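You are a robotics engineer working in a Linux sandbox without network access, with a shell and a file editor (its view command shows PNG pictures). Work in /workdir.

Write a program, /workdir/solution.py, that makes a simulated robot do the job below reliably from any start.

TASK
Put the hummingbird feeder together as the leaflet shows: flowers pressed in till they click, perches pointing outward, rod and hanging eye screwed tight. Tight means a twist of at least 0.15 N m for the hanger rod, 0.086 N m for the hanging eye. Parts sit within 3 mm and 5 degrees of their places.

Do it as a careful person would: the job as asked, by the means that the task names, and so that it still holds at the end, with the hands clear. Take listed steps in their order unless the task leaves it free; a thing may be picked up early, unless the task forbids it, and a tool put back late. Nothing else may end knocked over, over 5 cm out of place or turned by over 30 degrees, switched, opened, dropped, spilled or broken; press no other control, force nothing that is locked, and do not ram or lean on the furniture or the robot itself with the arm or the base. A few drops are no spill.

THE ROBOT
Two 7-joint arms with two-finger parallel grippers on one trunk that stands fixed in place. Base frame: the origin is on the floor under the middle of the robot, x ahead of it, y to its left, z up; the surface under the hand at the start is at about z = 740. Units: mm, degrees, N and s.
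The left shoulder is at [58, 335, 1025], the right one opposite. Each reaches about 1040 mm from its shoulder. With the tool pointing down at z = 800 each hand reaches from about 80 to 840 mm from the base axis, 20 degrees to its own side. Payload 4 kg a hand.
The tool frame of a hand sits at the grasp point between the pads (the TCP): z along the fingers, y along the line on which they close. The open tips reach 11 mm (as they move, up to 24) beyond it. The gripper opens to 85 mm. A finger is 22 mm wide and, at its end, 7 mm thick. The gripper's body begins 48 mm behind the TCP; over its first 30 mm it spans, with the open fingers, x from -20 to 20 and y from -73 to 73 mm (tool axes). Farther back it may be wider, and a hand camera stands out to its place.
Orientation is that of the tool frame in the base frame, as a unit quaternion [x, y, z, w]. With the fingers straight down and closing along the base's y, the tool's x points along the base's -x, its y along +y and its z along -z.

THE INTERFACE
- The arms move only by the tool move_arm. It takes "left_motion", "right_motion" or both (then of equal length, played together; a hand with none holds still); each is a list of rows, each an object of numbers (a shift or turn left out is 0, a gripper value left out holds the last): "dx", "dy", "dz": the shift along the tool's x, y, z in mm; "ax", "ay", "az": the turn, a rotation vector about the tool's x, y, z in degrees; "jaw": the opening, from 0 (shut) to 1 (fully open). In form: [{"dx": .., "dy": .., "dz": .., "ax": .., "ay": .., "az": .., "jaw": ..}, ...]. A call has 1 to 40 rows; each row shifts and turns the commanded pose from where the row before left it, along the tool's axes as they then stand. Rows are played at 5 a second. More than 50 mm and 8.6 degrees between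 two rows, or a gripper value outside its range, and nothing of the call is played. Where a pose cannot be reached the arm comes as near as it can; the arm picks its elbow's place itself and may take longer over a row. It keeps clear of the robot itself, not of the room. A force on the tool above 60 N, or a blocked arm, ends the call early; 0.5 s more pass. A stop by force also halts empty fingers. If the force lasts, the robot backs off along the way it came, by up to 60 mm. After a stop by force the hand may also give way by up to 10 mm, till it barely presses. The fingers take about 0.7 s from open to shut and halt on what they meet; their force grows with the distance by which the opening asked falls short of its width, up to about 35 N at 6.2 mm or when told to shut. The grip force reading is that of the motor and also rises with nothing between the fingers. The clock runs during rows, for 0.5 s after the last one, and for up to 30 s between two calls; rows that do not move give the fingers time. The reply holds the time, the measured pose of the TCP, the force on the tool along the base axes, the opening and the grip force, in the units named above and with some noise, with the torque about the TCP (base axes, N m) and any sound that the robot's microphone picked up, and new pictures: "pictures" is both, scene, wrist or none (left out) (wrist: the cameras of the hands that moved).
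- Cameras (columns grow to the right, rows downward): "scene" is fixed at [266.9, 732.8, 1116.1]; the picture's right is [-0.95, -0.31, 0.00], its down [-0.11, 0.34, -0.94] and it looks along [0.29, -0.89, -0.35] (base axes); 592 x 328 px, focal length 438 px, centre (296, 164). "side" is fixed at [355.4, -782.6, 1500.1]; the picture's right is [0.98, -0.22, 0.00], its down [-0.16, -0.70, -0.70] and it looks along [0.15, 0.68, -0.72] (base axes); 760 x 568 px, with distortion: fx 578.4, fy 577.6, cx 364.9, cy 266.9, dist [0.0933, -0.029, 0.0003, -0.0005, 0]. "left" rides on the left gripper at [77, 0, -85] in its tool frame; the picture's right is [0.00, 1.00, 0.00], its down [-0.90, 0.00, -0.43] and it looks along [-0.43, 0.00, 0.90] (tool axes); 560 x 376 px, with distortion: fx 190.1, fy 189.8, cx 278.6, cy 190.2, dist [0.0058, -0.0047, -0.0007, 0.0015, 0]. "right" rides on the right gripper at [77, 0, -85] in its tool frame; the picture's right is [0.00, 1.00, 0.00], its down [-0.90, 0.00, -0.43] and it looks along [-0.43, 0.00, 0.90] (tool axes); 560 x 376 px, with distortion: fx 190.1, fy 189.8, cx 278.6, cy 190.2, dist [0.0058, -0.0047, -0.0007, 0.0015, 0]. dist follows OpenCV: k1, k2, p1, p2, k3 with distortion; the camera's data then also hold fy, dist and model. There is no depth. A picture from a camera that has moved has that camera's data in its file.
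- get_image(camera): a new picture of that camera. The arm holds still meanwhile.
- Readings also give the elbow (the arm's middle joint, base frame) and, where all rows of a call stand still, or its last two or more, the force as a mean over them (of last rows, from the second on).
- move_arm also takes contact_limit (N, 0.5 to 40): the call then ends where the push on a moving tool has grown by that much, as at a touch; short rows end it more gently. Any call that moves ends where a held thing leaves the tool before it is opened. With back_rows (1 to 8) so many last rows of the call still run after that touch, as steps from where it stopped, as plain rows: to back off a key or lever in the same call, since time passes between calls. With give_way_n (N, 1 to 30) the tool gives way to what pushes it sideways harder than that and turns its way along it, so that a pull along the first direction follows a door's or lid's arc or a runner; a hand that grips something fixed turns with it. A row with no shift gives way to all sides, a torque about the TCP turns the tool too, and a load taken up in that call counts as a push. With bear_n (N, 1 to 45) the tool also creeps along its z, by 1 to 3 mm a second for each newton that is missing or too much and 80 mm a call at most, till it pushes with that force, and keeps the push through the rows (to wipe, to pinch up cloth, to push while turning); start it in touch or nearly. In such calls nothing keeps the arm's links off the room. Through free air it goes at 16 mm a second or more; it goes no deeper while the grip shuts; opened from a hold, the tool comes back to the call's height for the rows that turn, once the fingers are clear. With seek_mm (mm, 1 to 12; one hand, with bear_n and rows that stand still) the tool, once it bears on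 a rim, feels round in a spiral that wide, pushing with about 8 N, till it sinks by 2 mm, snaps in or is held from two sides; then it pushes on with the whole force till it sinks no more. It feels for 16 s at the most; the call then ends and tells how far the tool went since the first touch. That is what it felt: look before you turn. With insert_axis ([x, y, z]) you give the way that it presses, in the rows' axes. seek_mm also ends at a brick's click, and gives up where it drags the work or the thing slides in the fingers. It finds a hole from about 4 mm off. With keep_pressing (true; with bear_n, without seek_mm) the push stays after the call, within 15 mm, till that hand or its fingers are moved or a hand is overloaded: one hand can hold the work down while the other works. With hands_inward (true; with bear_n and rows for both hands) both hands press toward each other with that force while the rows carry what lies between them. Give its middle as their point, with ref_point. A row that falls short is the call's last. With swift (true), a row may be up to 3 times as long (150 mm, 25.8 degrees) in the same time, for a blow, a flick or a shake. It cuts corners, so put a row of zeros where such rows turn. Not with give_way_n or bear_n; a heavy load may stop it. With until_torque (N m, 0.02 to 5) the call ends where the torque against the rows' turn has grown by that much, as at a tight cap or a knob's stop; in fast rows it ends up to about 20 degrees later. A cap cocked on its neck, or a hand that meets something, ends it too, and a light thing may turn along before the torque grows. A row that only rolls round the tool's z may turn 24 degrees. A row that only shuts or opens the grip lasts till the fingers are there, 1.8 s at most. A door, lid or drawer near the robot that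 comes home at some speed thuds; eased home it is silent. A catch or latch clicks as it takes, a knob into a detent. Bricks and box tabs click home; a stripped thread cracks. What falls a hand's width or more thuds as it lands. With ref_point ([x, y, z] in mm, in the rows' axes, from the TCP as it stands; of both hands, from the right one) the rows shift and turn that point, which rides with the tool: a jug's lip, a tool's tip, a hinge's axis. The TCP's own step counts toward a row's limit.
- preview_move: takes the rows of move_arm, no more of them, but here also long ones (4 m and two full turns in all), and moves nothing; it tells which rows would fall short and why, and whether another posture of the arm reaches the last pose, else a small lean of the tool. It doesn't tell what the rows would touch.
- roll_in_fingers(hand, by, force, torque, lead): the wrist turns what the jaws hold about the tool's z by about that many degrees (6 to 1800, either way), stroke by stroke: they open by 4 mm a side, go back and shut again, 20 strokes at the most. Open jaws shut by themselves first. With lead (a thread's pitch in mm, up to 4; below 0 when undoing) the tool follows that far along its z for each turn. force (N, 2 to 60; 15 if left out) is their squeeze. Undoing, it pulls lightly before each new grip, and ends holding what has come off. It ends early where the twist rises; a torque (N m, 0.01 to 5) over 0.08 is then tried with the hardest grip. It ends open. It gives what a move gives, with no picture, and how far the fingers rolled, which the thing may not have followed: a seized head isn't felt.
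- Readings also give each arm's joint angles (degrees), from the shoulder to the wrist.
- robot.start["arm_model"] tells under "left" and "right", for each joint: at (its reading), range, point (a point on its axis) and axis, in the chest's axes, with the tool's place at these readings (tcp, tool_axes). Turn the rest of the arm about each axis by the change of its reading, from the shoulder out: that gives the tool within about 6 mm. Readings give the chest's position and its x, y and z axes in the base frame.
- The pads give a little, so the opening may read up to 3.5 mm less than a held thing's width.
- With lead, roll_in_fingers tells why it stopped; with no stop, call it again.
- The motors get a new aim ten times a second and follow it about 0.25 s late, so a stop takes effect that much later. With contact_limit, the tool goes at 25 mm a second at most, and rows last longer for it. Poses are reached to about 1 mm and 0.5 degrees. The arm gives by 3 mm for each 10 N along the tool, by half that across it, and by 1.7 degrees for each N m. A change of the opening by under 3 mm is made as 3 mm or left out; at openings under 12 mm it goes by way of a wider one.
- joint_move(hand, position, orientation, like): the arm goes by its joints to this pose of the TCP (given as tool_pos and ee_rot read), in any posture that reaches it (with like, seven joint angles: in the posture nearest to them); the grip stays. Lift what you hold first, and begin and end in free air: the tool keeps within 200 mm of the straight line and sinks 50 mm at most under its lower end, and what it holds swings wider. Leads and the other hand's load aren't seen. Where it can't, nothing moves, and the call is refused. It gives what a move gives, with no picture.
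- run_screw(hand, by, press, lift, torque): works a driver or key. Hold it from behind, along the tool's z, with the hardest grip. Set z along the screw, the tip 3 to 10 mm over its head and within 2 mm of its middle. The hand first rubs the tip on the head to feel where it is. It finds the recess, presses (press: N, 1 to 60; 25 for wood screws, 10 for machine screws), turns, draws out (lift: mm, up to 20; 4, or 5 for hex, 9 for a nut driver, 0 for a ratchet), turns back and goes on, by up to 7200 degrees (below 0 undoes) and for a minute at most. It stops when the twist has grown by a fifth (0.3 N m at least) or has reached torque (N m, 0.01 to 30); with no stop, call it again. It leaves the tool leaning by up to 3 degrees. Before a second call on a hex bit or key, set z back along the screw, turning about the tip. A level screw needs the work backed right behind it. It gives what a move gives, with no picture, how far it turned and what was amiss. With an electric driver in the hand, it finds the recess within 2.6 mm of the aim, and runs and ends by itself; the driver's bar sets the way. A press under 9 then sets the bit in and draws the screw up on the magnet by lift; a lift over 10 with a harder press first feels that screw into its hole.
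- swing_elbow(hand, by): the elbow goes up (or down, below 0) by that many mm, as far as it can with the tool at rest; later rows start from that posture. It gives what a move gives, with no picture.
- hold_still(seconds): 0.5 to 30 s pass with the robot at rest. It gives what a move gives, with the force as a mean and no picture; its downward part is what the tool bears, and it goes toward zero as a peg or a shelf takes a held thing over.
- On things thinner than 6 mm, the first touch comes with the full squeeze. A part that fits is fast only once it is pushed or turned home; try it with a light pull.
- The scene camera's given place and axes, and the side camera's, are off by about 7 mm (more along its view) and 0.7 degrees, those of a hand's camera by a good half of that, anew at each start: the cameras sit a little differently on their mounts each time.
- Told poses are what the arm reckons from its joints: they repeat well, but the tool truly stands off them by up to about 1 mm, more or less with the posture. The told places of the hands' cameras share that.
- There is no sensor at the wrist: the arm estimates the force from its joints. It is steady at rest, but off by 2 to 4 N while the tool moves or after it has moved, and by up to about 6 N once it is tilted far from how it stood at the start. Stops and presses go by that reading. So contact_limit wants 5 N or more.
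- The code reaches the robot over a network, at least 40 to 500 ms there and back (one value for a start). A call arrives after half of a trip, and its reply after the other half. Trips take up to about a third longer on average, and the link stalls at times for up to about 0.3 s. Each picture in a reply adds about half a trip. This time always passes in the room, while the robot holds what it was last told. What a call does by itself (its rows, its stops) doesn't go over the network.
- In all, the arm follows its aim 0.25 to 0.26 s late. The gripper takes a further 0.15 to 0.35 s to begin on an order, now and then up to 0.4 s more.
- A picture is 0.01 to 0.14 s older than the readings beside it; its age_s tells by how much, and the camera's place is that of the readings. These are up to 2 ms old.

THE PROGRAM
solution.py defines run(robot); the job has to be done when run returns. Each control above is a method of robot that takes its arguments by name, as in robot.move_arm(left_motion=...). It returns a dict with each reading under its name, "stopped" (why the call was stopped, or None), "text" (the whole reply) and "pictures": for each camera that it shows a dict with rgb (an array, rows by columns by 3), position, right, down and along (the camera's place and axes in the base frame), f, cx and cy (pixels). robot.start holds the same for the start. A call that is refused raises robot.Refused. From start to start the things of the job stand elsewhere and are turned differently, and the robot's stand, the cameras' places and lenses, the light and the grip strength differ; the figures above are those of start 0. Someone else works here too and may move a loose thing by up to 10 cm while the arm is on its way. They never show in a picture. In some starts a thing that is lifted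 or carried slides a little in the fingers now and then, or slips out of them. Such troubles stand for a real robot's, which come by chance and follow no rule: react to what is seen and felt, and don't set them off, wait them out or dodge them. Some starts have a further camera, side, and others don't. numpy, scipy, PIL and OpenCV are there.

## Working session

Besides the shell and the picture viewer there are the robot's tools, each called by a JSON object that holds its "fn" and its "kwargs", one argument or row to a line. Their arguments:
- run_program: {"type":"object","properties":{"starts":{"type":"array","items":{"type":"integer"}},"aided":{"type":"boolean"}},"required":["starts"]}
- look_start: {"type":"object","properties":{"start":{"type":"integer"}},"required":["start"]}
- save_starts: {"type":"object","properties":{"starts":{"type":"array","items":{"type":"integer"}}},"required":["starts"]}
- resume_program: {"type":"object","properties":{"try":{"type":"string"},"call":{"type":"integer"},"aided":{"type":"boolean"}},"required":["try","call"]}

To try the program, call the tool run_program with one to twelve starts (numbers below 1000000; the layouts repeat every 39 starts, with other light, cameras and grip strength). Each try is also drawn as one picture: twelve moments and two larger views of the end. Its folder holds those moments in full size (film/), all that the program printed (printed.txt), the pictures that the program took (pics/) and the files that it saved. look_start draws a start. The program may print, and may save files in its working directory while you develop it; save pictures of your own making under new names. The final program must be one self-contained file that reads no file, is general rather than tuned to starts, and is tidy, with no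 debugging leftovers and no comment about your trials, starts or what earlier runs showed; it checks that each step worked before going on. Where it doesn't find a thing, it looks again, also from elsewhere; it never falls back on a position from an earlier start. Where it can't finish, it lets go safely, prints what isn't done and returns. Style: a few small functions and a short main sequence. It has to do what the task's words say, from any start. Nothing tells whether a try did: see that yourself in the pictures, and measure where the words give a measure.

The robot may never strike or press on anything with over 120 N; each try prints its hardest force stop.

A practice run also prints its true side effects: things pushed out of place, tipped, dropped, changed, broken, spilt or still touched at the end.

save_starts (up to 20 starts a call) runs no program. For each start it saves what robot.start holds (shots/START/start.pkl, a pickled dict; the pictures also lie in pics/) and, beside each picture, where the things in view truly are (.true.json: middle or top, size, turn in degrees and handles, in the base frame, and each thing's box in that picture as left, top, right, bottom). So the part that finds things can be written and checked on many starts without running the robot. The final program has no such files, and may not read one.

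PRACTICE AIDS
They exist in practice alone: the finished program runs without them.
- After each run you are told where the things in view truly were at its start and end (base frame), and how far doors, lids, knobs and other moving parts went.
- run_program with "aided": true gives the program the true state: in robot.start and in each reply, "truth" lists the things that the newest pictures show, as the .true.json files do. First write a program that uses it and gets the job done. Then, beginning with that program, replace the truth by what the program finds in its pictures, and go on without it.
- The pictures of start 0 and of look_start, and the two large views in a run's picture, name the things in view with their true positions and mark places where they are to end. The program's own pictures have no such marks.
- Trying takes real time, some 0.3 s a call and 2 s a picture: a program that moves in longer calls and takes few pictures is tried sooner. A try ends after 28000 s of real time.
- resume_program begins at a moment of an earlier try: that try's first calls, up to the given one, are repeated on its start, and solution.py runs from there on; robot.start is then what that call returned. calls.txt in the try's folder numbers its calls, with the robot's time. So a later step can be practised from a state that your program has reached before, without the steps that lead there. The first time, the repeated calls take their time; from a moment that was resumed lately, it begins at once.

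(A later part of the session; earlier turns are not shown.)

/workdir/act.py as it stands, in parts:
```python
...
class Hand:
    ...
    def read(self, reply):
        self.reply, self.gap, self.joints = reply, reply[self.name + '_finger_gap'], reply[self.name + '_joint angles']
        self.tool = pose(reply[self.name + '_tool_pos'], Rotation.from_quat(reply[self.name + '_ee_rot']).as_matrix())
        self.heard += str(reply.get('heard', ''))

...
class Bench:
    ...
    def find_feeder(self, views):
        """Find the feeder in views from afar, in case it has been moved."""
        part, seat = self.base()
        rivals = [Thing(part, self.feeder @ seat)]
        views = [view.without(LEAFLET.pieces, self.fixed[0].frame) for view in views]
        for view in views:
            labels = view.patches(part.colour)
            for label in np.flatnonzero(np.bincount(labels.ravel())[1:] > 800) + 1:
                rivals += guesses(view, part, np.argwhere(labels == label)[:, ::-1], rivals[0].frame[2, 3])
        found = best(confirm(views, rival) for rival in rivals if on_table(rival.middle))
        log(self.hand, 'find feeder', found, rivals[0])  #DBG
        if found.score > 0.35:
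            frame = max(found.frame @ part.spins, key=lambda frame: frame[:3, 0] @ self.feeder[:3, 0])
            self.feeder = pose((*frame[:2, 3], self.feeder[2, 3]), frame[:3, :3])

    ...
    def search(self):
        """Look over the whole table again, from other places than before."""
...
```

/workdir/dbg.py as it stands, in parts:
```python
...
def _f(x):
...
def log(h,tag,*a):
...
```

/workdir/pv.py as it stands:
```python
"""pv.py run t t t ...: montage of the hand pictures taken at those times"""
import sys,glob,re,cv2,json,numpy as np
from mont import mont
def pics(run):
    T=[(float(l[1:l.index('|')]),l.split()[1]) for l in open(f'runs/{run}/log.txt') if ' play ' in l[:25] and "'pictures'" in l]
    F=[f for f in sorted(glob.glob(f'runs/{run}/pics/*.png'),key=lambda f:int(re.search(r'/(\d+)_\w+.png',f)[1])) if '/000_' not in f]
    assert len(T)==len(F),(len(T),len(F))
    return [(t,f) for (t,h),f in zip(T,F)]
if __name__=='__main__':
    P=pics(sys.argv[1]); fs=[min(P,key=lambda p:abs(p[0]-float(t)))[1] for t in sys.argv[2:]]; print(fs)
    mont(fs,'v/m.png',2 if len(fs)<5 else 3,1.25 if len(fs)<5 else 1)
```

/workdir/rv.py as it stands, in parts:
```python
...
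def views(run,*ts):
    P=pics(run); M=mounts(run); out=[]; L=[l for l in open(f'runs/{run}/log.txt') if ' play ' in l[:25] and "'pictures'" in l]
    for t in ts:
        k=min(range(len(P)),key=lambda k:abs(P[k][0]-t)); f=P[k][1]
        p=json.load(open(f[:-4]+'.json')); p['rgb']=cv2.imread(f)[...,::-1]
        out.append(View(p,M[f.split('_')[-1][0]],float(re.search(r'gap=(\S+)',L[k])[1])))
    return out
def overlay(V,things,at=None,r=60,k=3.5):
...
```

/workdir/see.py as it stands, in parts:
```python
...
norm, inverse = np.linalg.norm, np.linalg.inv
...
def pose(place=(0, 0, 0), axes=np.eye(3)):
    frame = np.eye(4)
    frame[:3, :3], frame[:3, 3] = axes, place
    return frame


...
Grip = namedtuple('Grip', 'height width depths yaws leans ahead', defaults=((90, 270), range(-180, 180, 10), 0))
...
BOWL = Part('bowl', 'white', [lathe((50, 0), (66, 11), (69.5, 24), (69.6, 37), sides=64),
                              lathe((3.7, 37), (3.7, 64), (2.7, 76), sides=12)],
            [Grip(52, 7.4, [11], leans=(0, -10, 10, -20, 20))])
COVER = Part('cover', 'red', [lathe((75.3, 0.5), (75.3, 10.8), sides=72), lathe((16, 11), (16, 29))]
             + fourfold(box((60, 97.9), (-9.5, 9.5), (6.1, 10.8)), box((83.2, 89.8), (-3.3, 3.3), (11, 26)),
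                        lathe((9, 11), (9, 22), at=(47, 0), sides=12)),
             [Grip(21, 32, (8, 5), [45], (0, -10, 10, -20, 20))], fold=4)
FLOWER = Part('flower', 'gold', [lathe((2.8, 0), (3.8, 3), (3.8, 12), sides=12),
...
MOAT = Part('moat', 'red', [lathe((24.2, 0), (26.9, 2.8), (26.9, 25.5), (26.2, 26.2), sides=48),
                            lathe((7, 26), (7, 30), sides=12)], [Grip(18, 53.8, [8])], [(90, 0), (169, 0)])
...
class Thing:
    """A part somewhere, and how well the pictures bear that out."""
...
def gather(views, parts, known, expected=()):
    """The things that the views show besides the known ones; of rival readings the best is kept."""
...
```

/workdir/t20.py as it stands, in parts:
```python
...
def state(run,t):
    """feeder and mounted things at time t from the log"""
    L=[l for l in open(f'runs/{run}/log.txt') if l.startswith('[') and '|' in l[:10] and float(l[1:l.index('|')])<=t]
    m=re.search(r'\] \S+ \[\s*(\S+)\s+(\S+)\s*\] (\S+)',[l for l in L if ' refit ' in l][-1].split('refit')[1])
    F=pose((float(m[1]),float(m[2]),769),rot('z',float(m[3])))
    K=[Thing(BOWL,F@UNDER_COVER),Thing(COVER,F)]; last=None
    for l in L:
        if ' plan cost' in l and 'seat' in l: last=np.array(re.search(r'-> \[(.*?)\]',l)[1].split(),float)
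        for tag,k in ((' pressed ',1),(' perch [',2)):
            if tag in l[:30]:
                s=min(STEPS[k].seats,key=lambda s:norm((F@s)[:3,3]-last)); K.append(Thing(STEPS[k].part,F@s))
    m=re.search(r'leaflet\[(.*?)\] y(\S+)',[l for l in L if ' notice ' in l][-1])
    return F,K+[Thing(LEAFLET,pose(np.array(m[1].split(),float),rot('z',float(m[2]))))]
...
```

```bash
cd /workdir && python - <<'E'
s=open('see.py').read()
s=s.replace("""             [Grip(21, 32, (8, 5), [45], (0, -10, 10, -20, 20))], fold=4)""","""             [Grip(21, 32, (8, 5), [45], (0, -10, 10, -20, 20))], product([30], (0, 22, 45, 68)), fold=4)""")
open('see.py','w').write(s)
E
cat > t37.py <<'E'
from t20 import *
from rv import _f
import sys
ims=[]
for n in (0,1,2,3,6,7,8,9,10,11):
    run=f'041_start{n}'; L=open(f'runs/{run}/log.txt').read().splitlines()
    k=next(k for k,l in enumerate(L) if 'TROUBLE dropped' in l)
    ts=[float(l[1:l.index('|')]) for l in L[k:] if ' play ' in l[:25] and "'pictures'" in l][:2]
    d=eval(re.search(r'DROP cover \d+ (.*)',open(f'runs/{run}/printed.txt').read())[1])
    V=views(run,*ts); K=[Thing(BOWL,pose((*d[0][0][:2],740)))]; t=time.time()
    T=[th for th in gather(V,(COVER,MOAT),K) if norm(th.middle-d[1][0])<90]
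    print(n,d[1],round(time.time()-t,1),_f(T),[th.middle.round() for th in T],[l[l.index('find feeder'):][:90] for l in L[k:] if 'find feeder' in l][0],d[0][0])
    ims.append(overlay(V,T,np.array(d[1][0]),r=90,k=1.6))
cv2.imwrite('v/m.png',np.hstack([np.vstack(ims[:5]),np.vstack(ims[5:])]))
E
python t37.py; grep -h " landed " runs/041*/log.txt | cut -c1-220
```

```text
[107.0|262] l landed cover[533.7  64.8 769. ] y-1 t0 s0.05 [  6.18  13.97   0.     0.     0.   -11.38] [[0.96; 0.12]; [1.00; 0.11]]
[112.3|302] l landed cover[432.2  -7.5 769. ] y26 t0 s0.07 [-1.86 -7.62  0.    0.    0.   -3.82] [[0.96; 0.38]; [1.00; 0.41]]
[127.1|308] l landed cover[ 339.8 -179.9  769. ] y-13 t0 s0.08 [-0.21  0.05  0.    0.    0.   -2.79] [[0.96; 0.33]; [1.00; 0.31]]
[114.0|303] l landed cover[460.3 -71.3 769. ] y60 t0 s1.01 [-1.   -0.97  0.    0.    0.   -0.02] [[0.96; 0.97]; [1.00; 0.96]]
[108.2|292] l landed cover[554.  27. 769.] y-7 t0 s0.06 [ 4.01  6.96  0.    0.    0.   -6.85] [[0.96; 0.35]; [1.00; 0.38]]
[117.7|317] l landed cover[569.5  13.6 769. ] y34 t0 s0.07 [  5.06 -10.31   0.     0.     0.     4.45] [[0.96; 0.44]; [1.00; 0.34]]
[110.9|276] l landed cover[396.6  83.4 769. ] y13 t0 s0.06 [-2.74  3.97  0.    0.    0.    2.87] [[0.96; 0.27]; [1.00; 0.32]]Traceback (most recent call last):
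  File "/workdir/t37.py", line 10, in <module>
    V=views(run,*ts); K=[Thing(BOWL,pose((*d[0][0][:2],740)))]; t=time.time()
  File "/workdir/rv.py", line 10, in views
    P=pics(run); M=mounts(run); out=[]; L=[l for l in open(f'runs/{run}/log.txt') if ' play ' in l[:25] and "'pictures'" in l]
  File "/workdir/pv.py", line 7, in pics
    assert len(T)==len(F),(len(T),len(F))
           ^^^^^^^^^^^^^^
AssertionError: (40, 41)
```

View /workdir/v/m.png

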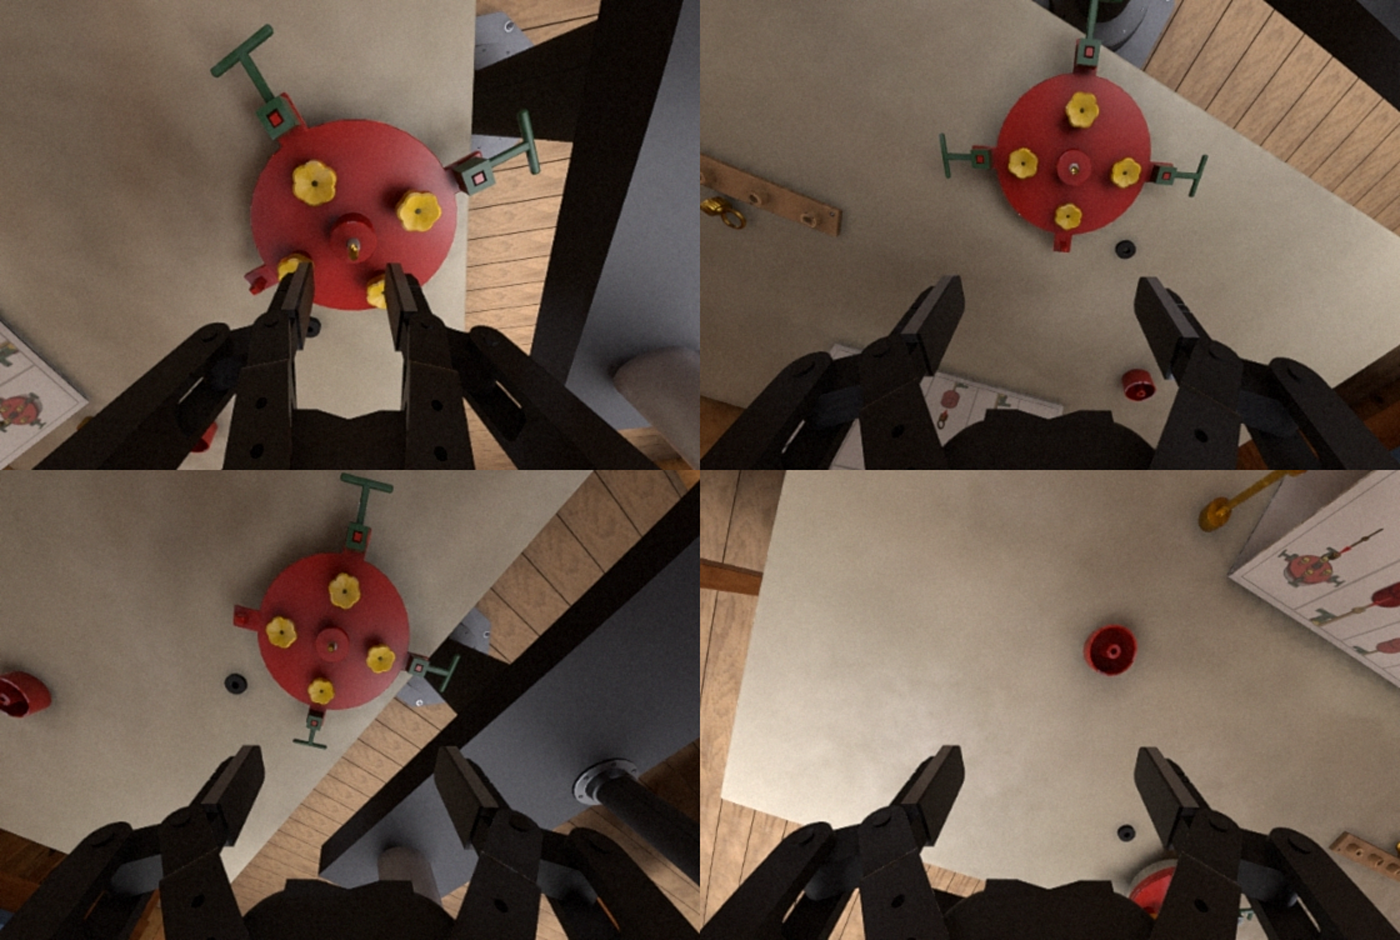

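```bash
cd /workdir && ls && cat pv.py && cat t37.py && cat build.py && wc -l see.py act.py
```

```text
P.json
P2.json
P3.json
__pycache__
act.py
build.py
core.py
d17.py
dbg.py
dev.py
dry.py
ds.py
ex1.py
ex2.py
ex3.py
ex4.py
ex5.py
ex6.py
ex7.py
ex8.py
ex9.py
exlib.py
lib0.py
lv.py
lv2.py
m1.py
m2.py
m3.py
mkres.py
mont.py
pics
pv.py
rf.py
rf1.py
rf2.py
rf3.py
runs
rv.py
see.py
shots
sl.py
solution.py
start0
sv.py
t1.py
t10.py
t11.py
t12.py
t13.py
t14.py
t15.py
t16.py
t17.py
t18.py
t19.py
t2.py
t20.py
t21.py
t22.py
t23.py
t24.py
t25.py
t26.py
t27.py
t28.py
t29.py
t3.py
t30.py
t31.py
t32.py
t33.py
t34.py
t35.py
t36.py
t37.py
t4.py
t5.py
t6.py
t7.py
t8.py
t9.py
tab.py
v
x1.py
x2.py
x3.py
x3f.py
x4.py
x5.py
x6.py
x7.py
x8.py
xlib.py
"""pv.py run t t t ...: montage of the hand pictures taken at those times"""
import sys,glob,re,cv2,json,numpy as np
from mont import mont
def pics(run):
    T=[(float(l[1:l.index('|')]),l.split()[1]) for l in open(f'runs/{run}/log.txt') if ' play ' in l[:25] and "'pictures'" in l]
    F=[f for f in sorted(glob.glob(f'runs/{run}/pics/*.png'),key=lambda f:int(re.search(r'/(\d+)_\w+.png',f)[1])) if '/000_' not in f]
    assert len(T)==len(F),(len(T),len(F))
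    return [(t,f) for (t,h),f in zip(T,F)]
if __name__=='__main__':
    P=pics(sys.argv[1]); fs=[min(P,key=lambda p:abs(p[0]-float(t)))[1] for t in sys.argv[2:]]; print(fs)
    mont(fs,'v/m.png',2 if len(fs)<5 else 3,1.25 if len(fs)<5 else 1)
from t20 import *
from rv import _f
import sys
ims=[]
for n in (0,1,2,3,6,7,8,9,10,11):
    run=f'041_start{n}'; L=open(f'runs/{run}/log.txt').read().splitlines()
    k=next(k for k,l in enumerate(L) if 'TROUBLE dropped' in l)
    ts=[float(l[1:l.index('|')]) for l in L[k:] if ' play ' in l[:25] and "'pictures'" in l][:2]
    d=eval(re.search(r'DROP cover \d+ (.*)',open(f'runs/{run}/printed.txt').read())[1])
    V=views(run,*ts); K=[Thing(BOWL,pose((*d[0][0][:2],740)))]; t=time.time()
    T=[th for th in gather(V,(COVER,MOAT),K) if norm(th.middle-d[1][0])<90]
    print(n,d[1],round(time.time()-t,1),_f(T),[th.middle.round() for th in T],[l[l.index('find feeder'):][:90] for l in L[k:] if 'find feeder' in l][0],d[0][0])
    ims.append(overlay(V,T,np.array(d[1][0]),r=90,k=1.6))
cv2.imwrite('v/m.png',np.hstack([np.vstack(ims[:5]),np.vstack(ims[5:])]))
import sys,re
final=sys.argv[1:]==['final']
see=open('see.py').read(); act=open('act.py').read()
act=act.replace('from see import *  #DBG\n','').replace('from dbg import log, truths  #DBG\n','' if final else open('dbg.py').read())
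s=see.rstrip()+'\n\n\n'+act.lstrip()
if final: s=''.join(l for l in s.splitlines(True) if '#DBG' not in l)
if sys.argv[1:] and not final: s+='\n\n'+open(sys.argv[1]).read()
open('solution.py','w').write(s); compile(s,'solution.py','exec'); print(len(s.splitlines()),'lines')
  594 see.py
  950 act.py
 1544 total
```

```bash
cd /workdir && cat see.py
```

```text
"""Puts the hummingbird feeder together: cover, flowers, perches, washer, rod, moat and eye.

The parts are found by fitting models to their outlines in the pictures of the hand cameras.
Grasps and paths are planned over a height map of all that stands on the table.
Poses are 4 x 4 matrices in the base frame; a part's origin is the middle of its foot.
"""
from collections import namedtuple
from contextlib import suppress
from copy import copy
from functools import cached_property, lru_cache
from itertools import product

import cv2
import numpy as np
from scipy.optimize import least_squares
from scipy.spatial import KDTree
from scipy.spatial.transform import Rotation

TABLE = 740.0
UP = np.array([0.0, 0.0, 1.0])
norm, inverse = np.linalg.norm, np.linalg.inv


class Trouble(Exception):
    """A step did not work."""


# ---------------------------------------------------------------- geometry

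def rot(axis, degrees):
    """Rotation matrix about 'x', 'y', 'z' or a unit vector."""
    if isinstance(axis, str):
        axis = np.eye(3)['xyz'.index(axis)]
    return cv2.Rodrigues(np.radians(degrees) * np.asarray(axis, float))[0]


def pose(place=(0, 0, 0), axes=np.eye(3)):
    frame = np.eye(4)
    frame[:3, :3], frame[:3, 3] = axes, place
    return frame


def apply(frame, points):
    return np.asarray(points, float) @ frame[:3, :3].T + frame[:3, 3]


def shifted(frame, shift):
    return pose(frame[:3, 3] + shift, frame[:3, :3])


def raised(frame, height):
    return shifted(frame, UP * height)


def at_least(frame, height):
    return raised(frame, max(0, height - frame[2, 3]))


def twist(six):
    """The pose for a shift (mm) and a rotation vector (degrees)."""
    return pose(six[:3], cv2.Rodrigues(np.radians(np.asarray(six[3:], float)))[0])


def untwist(frame):
    return np.r_[frame[:3, 3], Rotation.from_matrix(frame[:3, :3]).as_rotvec(degrees=True)]


def heading(vector):
    return np.degrees(np.arctan2(vector[..., 1], vector[..., 0]))


def upright(frame):
    return frame[2, 2] > 0.99


def apart(a, b):
    """The level distance between two poses."""
    return norm(a[:2, 3] - b[:2, 3])


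def lathe(*profile, at=(0, 0), sides=32):
    """Points of a convex body of revolution, given as (radius, height) pairs."""
    a = np.arange(sides) * 2 * np.pi / sides
    return np.concatenate([np.c_[at[0] + r * np.cos(a), at[1] + r * np.sin(a), np.full(sides, z)]
                           for r, z in profile])


def box(xs, ys, zs):
    return np.array(list(product(xs, ys, zs)), float)


def fourfold(*pieces):
    return [piece @ rot('z', 90 * k).T for k in range(4) for piece in pieces]


def torus(radius, thick, height, sides=16):
    """An upright ring in the x-z plane, as convex pieces."""
    section = lathe((thick, 0), at=(radius, 0), sides=8)
    cuts = [section @ rot('y', 360 * k / sides).T + [0, 0, height] for k in range(sides + 1)]
    return [np.r_[a, b] for a, b in zip(cuts, cuts[1:])]


# ---------------------------------------------------------------- the parts

SPINS = np.array([pose(axes=rot('z', yaw)) for yaw in range(0, 360, 10)])
ASLANT = range(-175, 180, 10)

# A way to take a part: across `width` at `height` and `ahead` of its axis, the tips one of `depths` beyond that point.
# `yaws` turn the closing line about the part's axis, `leans` turn the tool about the closing line.
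Grip = namedtuple('Grip', 'height width depths yaws leans ahead', defaults=((90, 270), range(-180, 180, 10), 0))


class Part:
    """A shape of convex pieces that looks the same `fold` times in a turn about its axis.
    `rests` are the ways it can lie, as (tilt, spin); the first is half way between up and down.
    `play` is how much wider than a grip the fingers open to pass it."""

    def __init__(self, name, colour, pieces, grips=(), rests=(), fold=36, hue=None, play=12):
        self.name, self.colour, self.pieces, self.grips = name, colour, pieces, grips
        self.hue, self.play = hue, play
        self.points = np.concatenate(pieces)
        self.radius = norm(self.points[:, :2], axis=1).max()
        self.middle = np.array([0, 0, self.points[:, 2].max() / 2])
        self.rests = [np.eye(3)] + [rot('x', tilt) @ rot('z', spin) for tilt, spin in rests]
        self.yaws = range(0, 360 // fold, 10)
        self.spins = SPINS[::36 // fold]

    def lying(self, axes, place, floor=TABLE):
        """The pose on a floor with these axes, the middle over a place."""
        return pose((*(place[:2] - (axes @ self.middle)[:2]), floor - (self.points @ axes[2]).min()), axes)


BOWL = Part('bowl', 'white', [lathe((50, 0), (66, 11), (69.5, 24), (69.6, 37), sides=64),
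                              lathe((3.7, 37), (3.7, 64), (2.7, 76), sides=12)],
            [Grip(52, 7.4, [11], leans=(0, -10, 10, -20, 20))])
COVER = Part('cover', 'red', [lathe((75.3, 0.5), (75.3, 10.8), sides=72), lathe((16, 11), (16, 29))]
             + fourfold(box((60, 97.9), (-9.5, 9.5), (6.1, 10.8)), box((83.2, 89.8), (-3.3, 3.3), (11, 26)),
                        lathe((9, 11), (9, 22), at=(47, 0), sides=12)),
             [Grip(21, 32, (8, 5), [45], (0, -10, 10, -20, 20))], product([30], (0, 22, 45, 68)), fold=4)
FLOWER = Part('flower', 'gold', [lathe((2.8, 0), (3.8, 3), (3.8, 12), sides=12),
                                 lathe((12.3, 11), (12.7, 19), (12, 19.8))],
              [Grip(15.5, 25.4, (5, 3, 0)), Grip(5.5, 7.6, [4])], [(90, 0), (50, 0), (180, 0)], hue=48)
PERCH = Part('perch', 'green', [box((-8, 8), (-8, 8), (0, 16)), box((8, 37), (-2.75, 2.75), (0.5, 5)),
                                lathe((1.3, -20.8), (2.65, -18.6), (2.65, 18.6), (1.3, 20.8), sides=10)
                                @ rot('x', 90).T + [37.5, 0, 2.65]],
             [Grip(9, 16, (6, 3, 0, -3), (0, 180)), Grip(11, 16, (4, 1, -2), leans=ASLANT),
              Grip(3, 5.5, [2], (0, 180), [0], ahead=21.5)],
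             [(60, -90), (160, -90), (90, 16), (-90, -16), (90, 90)], fold=1)
WASHER = Part('washer', 'black', [lathe((12.4, 0), (12.9, 0.5), (12.9, 7.5), (12.4, 8))],
              [Grip(4, 25.8, (2, 0))], [(90, 0)])
ROD = Part('rod', 'gold', [lathe((11.4, 0), (12.4, 1), (12.4, 14.2), (11.4, 15.2)),
                           lathe((3.7, 15), (3.7, 87), sides=12), lathe((8.7, 87), (8.7, 90)),
                           lathe((2.7, 90), (2.7, 128.5), sides=12)],
           [Grip(109, 5.4, (16, 8), leans=range(-40, 41, 10)), Grip(45, 7.4, (7, 4))], [(93, 0)], hue=41, play=26)
MOAT = Part('moat', 'red', [lathe((24.2, 0), (26.9, 2.8), (26.9, 25.5), (26.2, 26.2), sides=48),
                            lathe((7, 26), (7, 30), sides=12)], [Grip(18, 53.8, [8])], [(90, 0), (169, 0)])
EYE = Part('eye', 'gold', [lathe((10.7, 0), (11.7, 1), (11.7, 12.6), (11.2, 13.2)),
                           lathe((8, 13), (5, 16), sides=12)] + torus(11.9, 2.1, 27.4),
           [Grip(27.4, 4.2, [10.4], [0], [0]), Grip(27.4, 28, (8, 4), leans=ASLANT),
            Grip(7, 23.4, (7, 4), leans=ASLANT)],
           [(90, 0), (90, 45), (90, -45), (90, 90), (108, 0)], fold=2, hue=41)
RACK = Part('rack', 'wood', [box((-115, 115), (-20, 20), (0, 8))]
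            + [lathe((8.7, 8), (8.7, 20), at=(x, 0), sides=12) for x in (-90, -30, 30, 90)], fold=2)
LEAFLET = Part('leaflet', 'white', [np.r_[box([k * 13.5], (-210, 210), [k * 26.5]),
                                          box([k * 13.5 + 13.5], (-210, 210), [k * 26.5 + 26.5])]
                                    for k in range(10)])
PADS = Part('pads', 'black', [box((-11, 9), (42.5 * side, 46 * side), (-2, 10)) for side in (1, -1)])
LOOSE = (COVER, BOWL, MOAT, PERCH, WASHER, ROD, EYE, FLOWER)

# Per colour: hue range, least saturation and brightness, and the mix of R, G and B that falls across its outline.
Colour = namedtuple('Colour', 'hues saturation value mix')
COLOURS = {
    'red': Colour((-40, 12), 0.2, 0.04, (1, -1, 0)),
    'wood': Colour((12, 31), 0.25, 0.04, (1, 0, -1)),
    'gold': Colour((32, 66), 0.30, 0.17, (0, 1, -1)),
    'green': Colour((75, 195), 0.10, 0.04, (-1, 0, 0)),
    'white': Colour((195, 290), 0.07, 0.4, (-0.7, 0, 1)),
    'black': Colour((-60, 300), 0.0, 0.04, (-1, 0, 0)),
}


def tip_reach(gap):
    """How far the finger tips stand beyond the TCP at an opening."""
    return np.sqrt(57.15 ** 2 - (gap / 2 - 5.5) ** 2) - 32.5


def gripper_pieces(gap):
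    """The gripper as convex pieces in the tool frame."""
    tip, y = tip_reach(gap), gap / 2
    finger = [np.r_[box((-11, 11), (y, y + 7.5), (tip - 38, tip)), box((-8, 8), (y + 13,), (tip - 38, tip - 25))],
              box((-14, 14), (y + 1, y + 28), (tip - 55, tip - 38)),
              np.r_[box((-20, 20), (y, y + 14), (tip - 50, tip - 40)), box((-20, 20), (5, 20), (-90, -75))],
              np.r_[box((-14, 14), (y + 18, y + 31), (tip - 55, tip - 42)),
                    box((-14, 14), (y / 1.6 + 28, y / 1.6 + 47), (-95, -80))]]
    return finger + [piece * [1, -1, 1] for piece in finger] + [
        box((-20, 20), (-40, 40), (-70, -48)), lathe((40, -68), (40, -75), sides=16)]


# ---------------------------------------------------------------- pictures

CAMERA = pose((77, 0, -85), rot('y', -25.4) @ rot('z', 90))


def on_table(places):
    return (abs(places[..., 0] - 590) < 400) & (abs(places[..., 1] + 60) < 690)


def near(mask, pixels):
    return cv2.dilate(np.uint8(mask), np.ones((2 * pixels + 1,) * 2)) > 0


class View:
    """An undistorted picture of a hand camera, in which the table is neutral grey."""

    def __init__(self, picture, mount, gap):
        self.focal = np.array([picture['f'], picture.get('fy', picture['f'])])
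        self.centre = np.array([picture['cx'], picture['cy']])
        lens = np.array([[self.focal[0], 0, self.centre[0]], [0, self.focal[1], self.centre[1]], [0, 0, 1]])
        self.shape = picture['rgb'].shape[:2]
        maps = cv2.initUndistortRectifyMap(lens, np.array(picture.get('dist', [0.0] * 5), float), None, lens,
                                           self.shape[::-1], cv2.CV_32FC1)
        rgb = cv2.remap(np.float32(picture['rgb']), *maps, cv2.INTER_CUBIC, borderMode=cv2.BORDER_REPLICATE)
        axes = Rotation.from_matrix(np.array([picture[k] for k in ('right', 'down', 'along')]).T).as_matrix()
        self.told = pose(picture['position'], axes)
        self.mount_at(mount)
        self.free = np.zeros(self.shape, bool)
        self.free[2:-2, 2:-2] = True
        self.free = self.without(gripper_pieces(gap), self.told @ inverse(CAMERA)).free
        self.rgb = cv2.GaussianBlur(rgb / self.table_colour(np.maximum(cv2.blur(rgb, (5, 5)), 1)), (0, 0), 0.6)
        self.cache = {}

    def mount_at(self, mount):
        self.frame = self.told @ mount
        self.back = inverse(self.frame)

    def table_colour(self, rgb):
        """The table's colour at each pixel; its tint drifts smoothly with shade and glare."""
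        pixels = np.indices(self.shape)[::-1].transpose(1, 2, 0)
        u, v = np.float32((pixels - self.centre) / self.shape[::-1] * 2).transpose(2, 0, 1)
        terms = np.dstack([u ** 0, u, v, u * u, u * v, v * v])
        plain = self.free & (rgb.min(2) > 0.55 * rgb.max(2)) & (rgb.max(2) > 35) & (rgb[..., 2] < 0.97 * rgb[..., 0])
        plain = (plain & on_table(self.cast(pixels, TABLE)))[::6, ::6]
        plain |= plain.sum() < 60
        seen, basis = rgb[::6, ::6][plain], terms[::6, ::6][plain]
        tint = np.log(seen / seen[:, 1:2])
        drift = np.vstack([np.median(tint, 0), np.zeros((5, 3))])
        for _ in range(4):
            weighted = basis.T / (1 + (norm(tint - basis @ drift, axis=1) / 0.04) ** 4)
            drift = np.linalg.solve(weighted @ basis + np.diag([1e-3, 4, 4, 8, 8, 8]), weighted @ tint)
        return np.float32(np.median(seen[:, 1]) * np.exp(terms @ drift))

    def project(self, points):
        local = apply(self.back, points)
        return local[..., :2] / np.maximum(local[..., 2:], 8.0) * self.focal + self.centre

    def cast(self, pixels, height):
        """Where the rays through pixels meet the level plane at a height."""
        flat = (np.asarray(pixels, float) - self.centre) / self.focal
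        ray = np.concatenate([flat, np.ones_like(flat[..., :1])], -1) @ self.frame[:3, :3].T
        return self.frame[:3, 3] + ray * (height - self.frame[2, 3]) / np.minimum(ray[..., 2:], -0.02)

    def range(self, frame):
        return norm(frame[:3, 3] - self.frame[:3, 3])

    def paint(self, pieces, frame, fine=1, corner=(0, 0), shape=None):
        """A body's silhouette, in the whole picture or in a window of it."""
        mask = np.zeros(np.multiply(self.shape if shape is None else shape, fine), np.uint8)
        pixels = (self.project(apply(frame, np.concatenate(pieces))) - corner + 0.5) * fine - 0.5
        pixels = np.int32(np.round(np.clip(pixels, -2e3 * fine, 2e3 * fine) * 8))
        for piece in np.split(pixels, np.cumsum([len(piece) for piece in pieces])[:-1]):
            cv2.fillConvexPoly(mask, cv2.convexHull(piece), 1, shift=3)
        return mask

    def without(self, pieces, frame):
        """The view with what a body hides left out."""
        view = copy(self)
        view.free = self.free & ~near(self.paint(pieces, frame), 2)
        return view

    def past(self, things, place, colour=None):
        """The view without those pieces of things that may hide a place, or run together with a colour there."""
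        eye, front = self.frame[:3, 3], []
        for thing in things:
            front += [piece for piece in thing.pieces if thing.part.colour == colour
                      or piece[:, 2].max() > place[2] and norm(piece - eye, axis=1).min() < norm(place - eye)]
        return self.without(front, pose()) if front else self

    def sample(self, layer, points):
        """A layer's values where points appear, and zero where they are out of sight."""
        u, v = np.moveaxis(np.int32(np.clip(self.project(points).round(), 0, np.subtract(self.shape[::-1], 1))), -1, 0)
        return layer[v, u] * self.free[v, u]

    def shows(self, part, frame):
        """The share of a part that is in sight."""
        return self.sample(self.free, apply(frame, part.points)).mean()

    def mask(self, colour):
        if colour not in self.cache:
            hue, saturation, value = cv2.split(cv2.cvtColor(np.maximum(self.rgb, 1e-3), cv2.COLOR_RGB2HSV))
            (low, high), least, darkest, _ = COLOURS[colour]
            mask = ((hue - low) % 360 <= high - low) & (saturation >= least)
            if colour in ('green', 'black'):
                shade = value / cv2.blur(cv2.morphologyEx(value, cv2.MORPH_CLOSE, np.ones((71, 71))), (9, 9))
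                green = (self.rgb[..., 1] > 1.15 * self.rgb[..., 0]) & (self.rgb[..., 1] > self.rgb[..., 2])
                mask &= shade < 0.85 if colour == 'green' else (shade < 0.5) & (saturation < 0.35) & ~green
            if colour == 'green':  # glare on it is bluish, and red behind it bleeds into its edges
                mask |= near(mask & green, 7) & (self.rgb[..., 1:] > self.rgb[..., :1] * (1.07, 1.14)).all(2)
< truncated 91 characters >5 * self.rgb[..., 0])
            if colour == 'gold':  # shaded brass is as brown as wood, but comes in thin strips
                wood = self.mask('wood')
                mask |= wood > near(cv2.morphologyEx(wood, cv2.MORPH_OPEN, np.ones((6, 6))), 4)
            self.cache[colour] = np.uint8(mask & (value > darkest))
        return self.cache[colour]

    def layers(self, colour):
        """The colour's contrast channel and its softened mask."""
        if (colour, 'layers') not in self.cache:
            self.cache[colour, 'layers'] = (self.rgb @ np.float32(COLOURS[colour].mix),
                                            cv2.GaussianBlur(np.float32(self.mask(colour)), (0, 0), 1.0))
        return self.cache[colour, 'layers']

    def patches(self, colour):
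        """A label for each patch of a colour."""
        mask = self.mask(colour) & self.free
        return cv2.connectedComponents(cv2.morphologyEx(mask, cv2.MORPH_CLOSE, np.ones((3, 3))))[1] * mask

    def match(self, part, frame):
        """How well a part's silhouette and the patches of its colour under it cover each other."""
        labels, body = self.patches(part.colour), (self.paint(part.pieces, frame) > 0) & self.free
        both = body & (labels > 0)
        if not both.any():
            return 0.0
        share = both.sum() / (body | np.isin(labels, np.unique(labels[both]))).sum()
        red, green, blue = self.rgb[both].mean(0)
        return share * (1 - min(0.3, 0.03 * abs(60 * (green - blue) / (red - blue) - part.hue)) if part.hue else 1)


def outline(view, pieces, frame):
    """Points of a body's visible outline (in its own frame), their pixels and outward normals."""
    points, normals = [], []
    for piece in pieces:
        pixels = view.project(apply(frame, piece))
        hull = cv2.convexHull(np.float32(pixels), returnPoints=False)[:, 0]
        sides = pixels[np.roll(hull, -1)] - pixels[hull]
        length = norm(sides, axis=1) + 1e-9
        along = np.arange(0.75, min(length.sum(), 3000), 1.5)
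        k = np.searchsorted(np.cumsum(length), along)
        share = (1 - (np.cumsum(length)[k] - along) / length[k])[:, None]
        points.append(piece[hull[k]] * (1 - share) + piece[np.roll(hull, -1)[k]] * share)
        normals.append(sides[k][:, ::-1] * [1, -1] / length[k, None])
    points, normals = np.concatenate(points), np.concatenate(normals)
    pixels = view.project(apply(frame, points))
    keep = view.sample(view.free, apply(frame, points))
    if keep.any():
        corner = np.floor(pixels[keep].min(0)) - 4
        body = view.paint(pieces, frame, 3, corner, np.int32(pixels[keep].max(0) - corner + 5)[::-1])
        for out in (0.9, 2.2):
            probe = np.int32((pixels[keep] + out * normals[keep] - corner + 0.5) * 3)
            keep[keep] = body[probe[:, 1], probe[:, 0]] == 0
    return points[keep], pixels[keep], normals[keep]


def find_edges(view, colour, pixels, normals, span):
    """How far along the normals the colour's edge lies, and whether there is one."""
    contrast, inside = view.layers(colour)
    steps = np.arange(-span - 2, span + 2.01, 0.5)
    where = np.float32(pixels[:, None] + steps[:, None] * normals[:, None])
    profile = cv2.remap(contrast, where, None, cv2.INTER_CUBIC, borderMode=cv2.BORDER_REPLICATE)
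    member = cv2.remap(inside, where, None, cv2.INTER_LINEAR)
    fall = profile[:, 2:-4] - profile[:, 4:-2]
    rank = fall[:, 1:] * np.clip(member[:, 1:-6] - 0.6 * member[:, 7:], 0, 1) / (1 + (steps[4:-3] / span) ** 2)
    k, rows = rank[:, :-1].argmax(1) + 2, np.arange(len(pixels))
    fall = np.pad(fall, ((0, 0), (1, 1)), 'edge')
    k = np.clip(k + np.argmax([fall[rows, k + d] for d in (-1, 0, 1)], 0) - 1, 1, fall.shape[1] - 2)
    before, peak, after = (fall[rows, k + d] for d in (-1, 0, 1))
    nudge = np.clip(0.5 * (before - after) / np.minimum(before - 2 * peak + after, -1e-6), -1, 1)
    return steps[k + 2] + 0.5 * nudge, rank.max(1) > 0.008


def fit(sightings, place, spread, spans=(6, 4, 2.5, 1.5, 1.5)):
    """Move models onto their outlines. `sightings` are (view, part) pairs, and `place(x, k)` gives
    the pose in sighting k for the parameters x, which are expected within `spread` of zero.
    Returns x and, for each sighting, the share of the outline that lies on an edge."""
    spread = np.asarray(spread, float)
    x, loose, support = np.zeros(len(spread)), spread > 0, np.zeros(len(sightings))
    for span in spans:
        slopes, misses = [np.zeros((0, loose.sum()))], [np.zeros(0)]
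        for k, (view, part) in enumerate(sightings):
            points, pixels, normals = outline(view, part.pieces, place(x, k))
            if len(points) < 6:
                continue
            miss, seen = find_edges(view, part.colour, pixels, normals, span)
            support[k] = np.mean(seen & (abs(miss) < 1.3))
            slope = [((view.project(apply(place(x + 0.01 * unit, k), points)) - pixels) * normals).sum(1) / 0.01
                     for unit in np.eye(len(x))[loose]]
            slopes.append(np.transpose(slope)[seen])
            misses.append(miss[seen])
        slope, miss, step = np.concatenate(slopes), np.concatenate(misses), np.zeros(loose.sum())
        stiffness = spread[loose] ** -2
        for _ in range(4):
            weighted = slope.T / (1 + ((miss - slope @ step) / (0.45 * span)) ** 2)
            step = np.linalg.solve(weighted @ slope + np.diag(stiffness), weighted @ miss - stiffness * x[loose])
        x[loose] += step
    return x, support


SLIDING, PROPPED = (9, 9, 0, 0, 0, 12), (9, 9, 6, 12, 12, 12)


def refine(views, part, frame, spread=SLIDING, axes=np.eye(3), **options):
    """Fit one part's pose; `spread` is its freedom along and about `axes` (mm, degrees)."""
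    pivot = pose(apply(frame, part.middle), axes)
    rest = inverse(pivot) @ frame
    x, support = fit([(view, part) for view in views], lambda x, k: pivot @ twist(x) @ rest, spread, **options)
    return pivot @ twist(x) @ rest, support.mean()


# ---------------------------------------------------------------- finding things

class Thing:
    """A part somewhere, and how well the pictures bear that out."""

    def __init__(self, part, frame, score=1.0):
        self.part, self.frame, self.score = part, frame, score
        self.middle = apply(frame, part.middle)

    @cached_property
    def pieces(self):
        return [apply(self.frame, piece) for piece in self.part.pieces]

    def clashes(self, other):
        return norm((self.middle - other.middle)[:2]) < (17 if self.part.colour == other.part.colour else 12)


def best(things):
    return max(things, key=lambda thing: thing.score)


def ranked(things):
    return sorted(things, key=lambda thing: -thing.score)


def guesses(view, part, patch, floor):
    """Poses of a part on a floor that match a patch of pixels: the best for each way of lying."""
    corner = np.maximum(patch.min(0) - 25, 0)
    shape = (np.minimum(patch.max(0) + 25, view.shape[::-1]) - corner)[::-1]
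    free = view.free[corner[1]:, corner[0]:][:shape[0], :shape[1]]
    centre, found = patch.mean(0), []
    for rest in part.rests:
        matches = []
        for yaw in part.yaws if abs(rest[2, 2]) > 0.99 else range(0, 360, 20):
            frame = part.lying(rot('z', yaw) @ rest, view.cast(centre, floor + 12), floor)
            for _ in range(3):
                body = view.paint(part.pieces, frame, 1, corner, shape) & free
                area = body.sum()
                if not 0.3 < area / len(patch) < 3:
                    break
                both = body[tuple((patch - corner).T[::-1])].sum()
                matches.append(Thing(part, frame, both / (area + len(patch) - both)))
                drawn = np.argwhere(body).mean(0)[::-1] + corner
                frame = shifted(frame, view.cast(centre, floor + 12) - view.cast(drawn, floor + 12))
            if not matches:
                break
        found += [best(matches)] if matches else []
    return [thing for thing in found if thing.score > 0.4 and view.shows(part, thing.frame) > 0.6]


def confirm(views, guess, spread=SLIDING):
    """Fit a guess to the nearest views that show it, and rate the result."""
    part, frame = guess.part, guess.frame
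    views = sorted((view for view in views if view.shows(part, frame) > 0.6), key=lambda view: view.range(frame))[:3]
    if not views:
        return Thing(part, frame, 0)
    for _ in range(1 + (spread is PROPPED)):
        frame, support = refine(views, part, frame, spread)
    score = np.mean([view.match(part, frame) for view in views]) * support + 0.04 * upright(frame)
    if spread is PROPPED:
        sunk = max(TABLE - apply(frame, part.points)[:, 2].min(), 0)
        frame, score = raised(frame, sunk), score - 0.07 - 0.03 * sunk - (len(views) < 2)
    return Thing(part, frame, score)


def detect(view, views, colour, parts, known):
    """The things that explain the patches of a colour in a view, borne out by `views`."""
    things, labels = [], view.patches(colour)
    areas = np.bincount(labels.ravel())
    decks = [(thing.pieces[0][:, 2].max(), view.paint(thing.pieces[:1], pose()))
             for thing in known if thing.part in (COVER, RACK)]
    for thing in known:
        if thing.part.colour in (colour, 'white'):
            covered = sum(deck for _, deck in decks) * (thing.part is BOWL)
            labels[near(view.paint(thing.pieces, pose()), 3) > covered] = 0
    for label in np.flatnonzero(np.bincount(labels.ravel(), minlength=len(areas))[1:] > 20 + 0.1 * areas[1:]) + 1:
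        patch = np.argwhere(labels == label)[:, ::-1]
        floors = [TABLE] + [floor for floor, deck in decks if deck[labels == label].mean() > 0.5]
        place = view.cast(patch.mean(0), floors[-1] + 20)
        if not on_table(place):
            continue
        clear = view.past(known, place, colour)
        rivals = ranked(guess for part in parts if part.colour == colour
                        for floor in floors for guess in guesses(clear, part, patch, floor))
        if rivals:
            clear = [each.past(known, place, colour) for each in views if each.sample(each.free, place) or each is view]
            rivals = ranked(confirm(clear, guess) for guess in rivals[:6])
            if len(views) > 1 and rivals[0].score < 0.75:
                rivals += [confirm(clear, rival, PROPPED) for rival in rivals[:3]]
            things.append(best(rivals))
    return things


def gather(views, parts, known, expected=()):
    """The things that the views show besides the known ones; of rival readings the best is kept."""
    things = []

    def enter(thing):
        rivals = [other for other in things + known if thing.clashes(other)]
        if thing.score > 0.4 and on_table(thing.middle) and all(
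                thing.score > other.score and other not in known for other in rivals):
            things[:] = [other for other in things if other not in rivals] + [thing]

    def scan(colour, sure):
        for view in views:
            for thing in detect(view, views, colour, parts, known + [thing for thing in things if thing.score > sure]):
                enter(thing)

    for colour in dict.fromkeys(part.colour for part in parts):
        scan(colour, 0.8)
        for thing in expected:
            if thing.part.colour == colour:
                beside = known + [other for other in expected if other is not thing]
                enter(confirm([view.past(beside, thing.middle, colour) for view in views], thing))
        scan(colour, 0.5)  # beside what has been found
    return things


def find_leaflet(views):
    """The leaflet's pose: the one that covers most paper and least else."""
    probes = box((-1.5, -0.5, 0.5, 1.5, 3, 5), np.linspace(-272.5, 272.5, 23), [0])
    probes = probes @ [[13.5, 0, 26.5], [0, 1, 0], [0, 0, 0]]
    inside = (probes[:, 0] > 0) & (abs(probes[:, 1]) < 210)
    probes[:, 2] = np.maximum(probes[:, 2], 0)
    frames = [pose((x, y, TABLE), rot('z', yaw))
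              for x, y, yaw in product(range(650, 1000, 15), range(-300, 301, 25), range(-20, 21, 5))]
    points = np.array([apply(frame, probes) for frame in frames])
    paper = sum(view.sample(np.int32(view.mask('white') | view.mask('red')), points) for view in views)
    other = sum(np.int32(view.sample(view.free, points)) for view in views) - paper
    votes = np.where(inside, paper - 2 * other, -paper).sum(1)
    return refine(views, LEAFLET, frames[np.argmax(votes)], (20, 20, 0, 0, 0, 4), spans=(16, 12, 8, 5, 3))[0]


def find_edge(views):
    """The x at which the table begins."""
    xs = np.arange(150, 450, 10)
    points = box(xs, range(-400, 401, 20), [TABLE]).reshape(len(xs), -1, 3)
    beyond = sum(view.sample(np.int32(view.mask('wood') | view.mask('black') | view.mask('white')) - 0.5, points)
                 for view in views).sum(1)
    return xs[beyond >= 0].max(initial=150) + 10


def pads_seen(view):
    """The pixel at which a view shows the middle between the open pads."""
    view, tool = copy(view), view.told @ inverse(CAMERA)
    view.free = np.pad(np.ones(np.subtract(view.shape, 2), bool), 1)
    return view.project(refine([view], PADS, tool, (5, 5, 5, 0, 0, 0), tool[:3, :3], spans=(5, 3, 2, 1.5))[0][:3, 3])


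def calibrate(views, known):
    """Find how a camera sits on its mount: its views have to agree on where things stand,
    and to show the fingers where they are."""
    seen = [(view, thing) for view, colour in product(views, COLOURS)
            for thing in detect(view, [view], colour, LOOSE, known)
            if upright(thing.frame) and thing.score > 0.55 and view.shows(thing.part, thing.frame) > 0.8]
    column = None
    for tolerance in (30, 8):
        middles = np.array([thing.middle for _, thing in seen])
        pixels = [view.project(middle) for (view, _), middle in zip(seen, middles)]
        weight = np.array([(250 / view.range(thing.frame)) ** 2 * thing.score for view, thing in seen])
        same = np.array([[a.part is b.part and apart(a.frame, b.frame) < tolerance for _, b in seen] for _, a in seen])
        average = same * weight ** 2 / (same @ weight ** 2)[:, None]

        def misfit(six):
            for view in views:
                view.mount_at(twist(six))
            places = np.array([view.cast(pixel, z) for (view, _), pixel, z in zip(seen, pixels, middles[:, 2])])
            middle = views[0].project((views[0].told @ inverse(CAMERA))[:3, 3])[0]
            return np.r_[((places - average @ places)[:, :2] * weight[:, None]).ravel(),
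                         six / [30, 30, 50, 2, 2, 2], [middle - (column or middle)] * 20]

        six = least_squares(misfit, np.zeros(6), loss='soft_l1', f_scale=0.4).x
        misfit(six)
        column = np.median([pads_seen(view)[0] for view in views])
        seen = [(view, confirm([view], Thing(thing.part, shifted(thing.frame, view.cast(pixel, middle[2]) - middle))))
                for (view, thing), pixel, middle in zip(seen, pixels, middles)]
    return twist(six)
```

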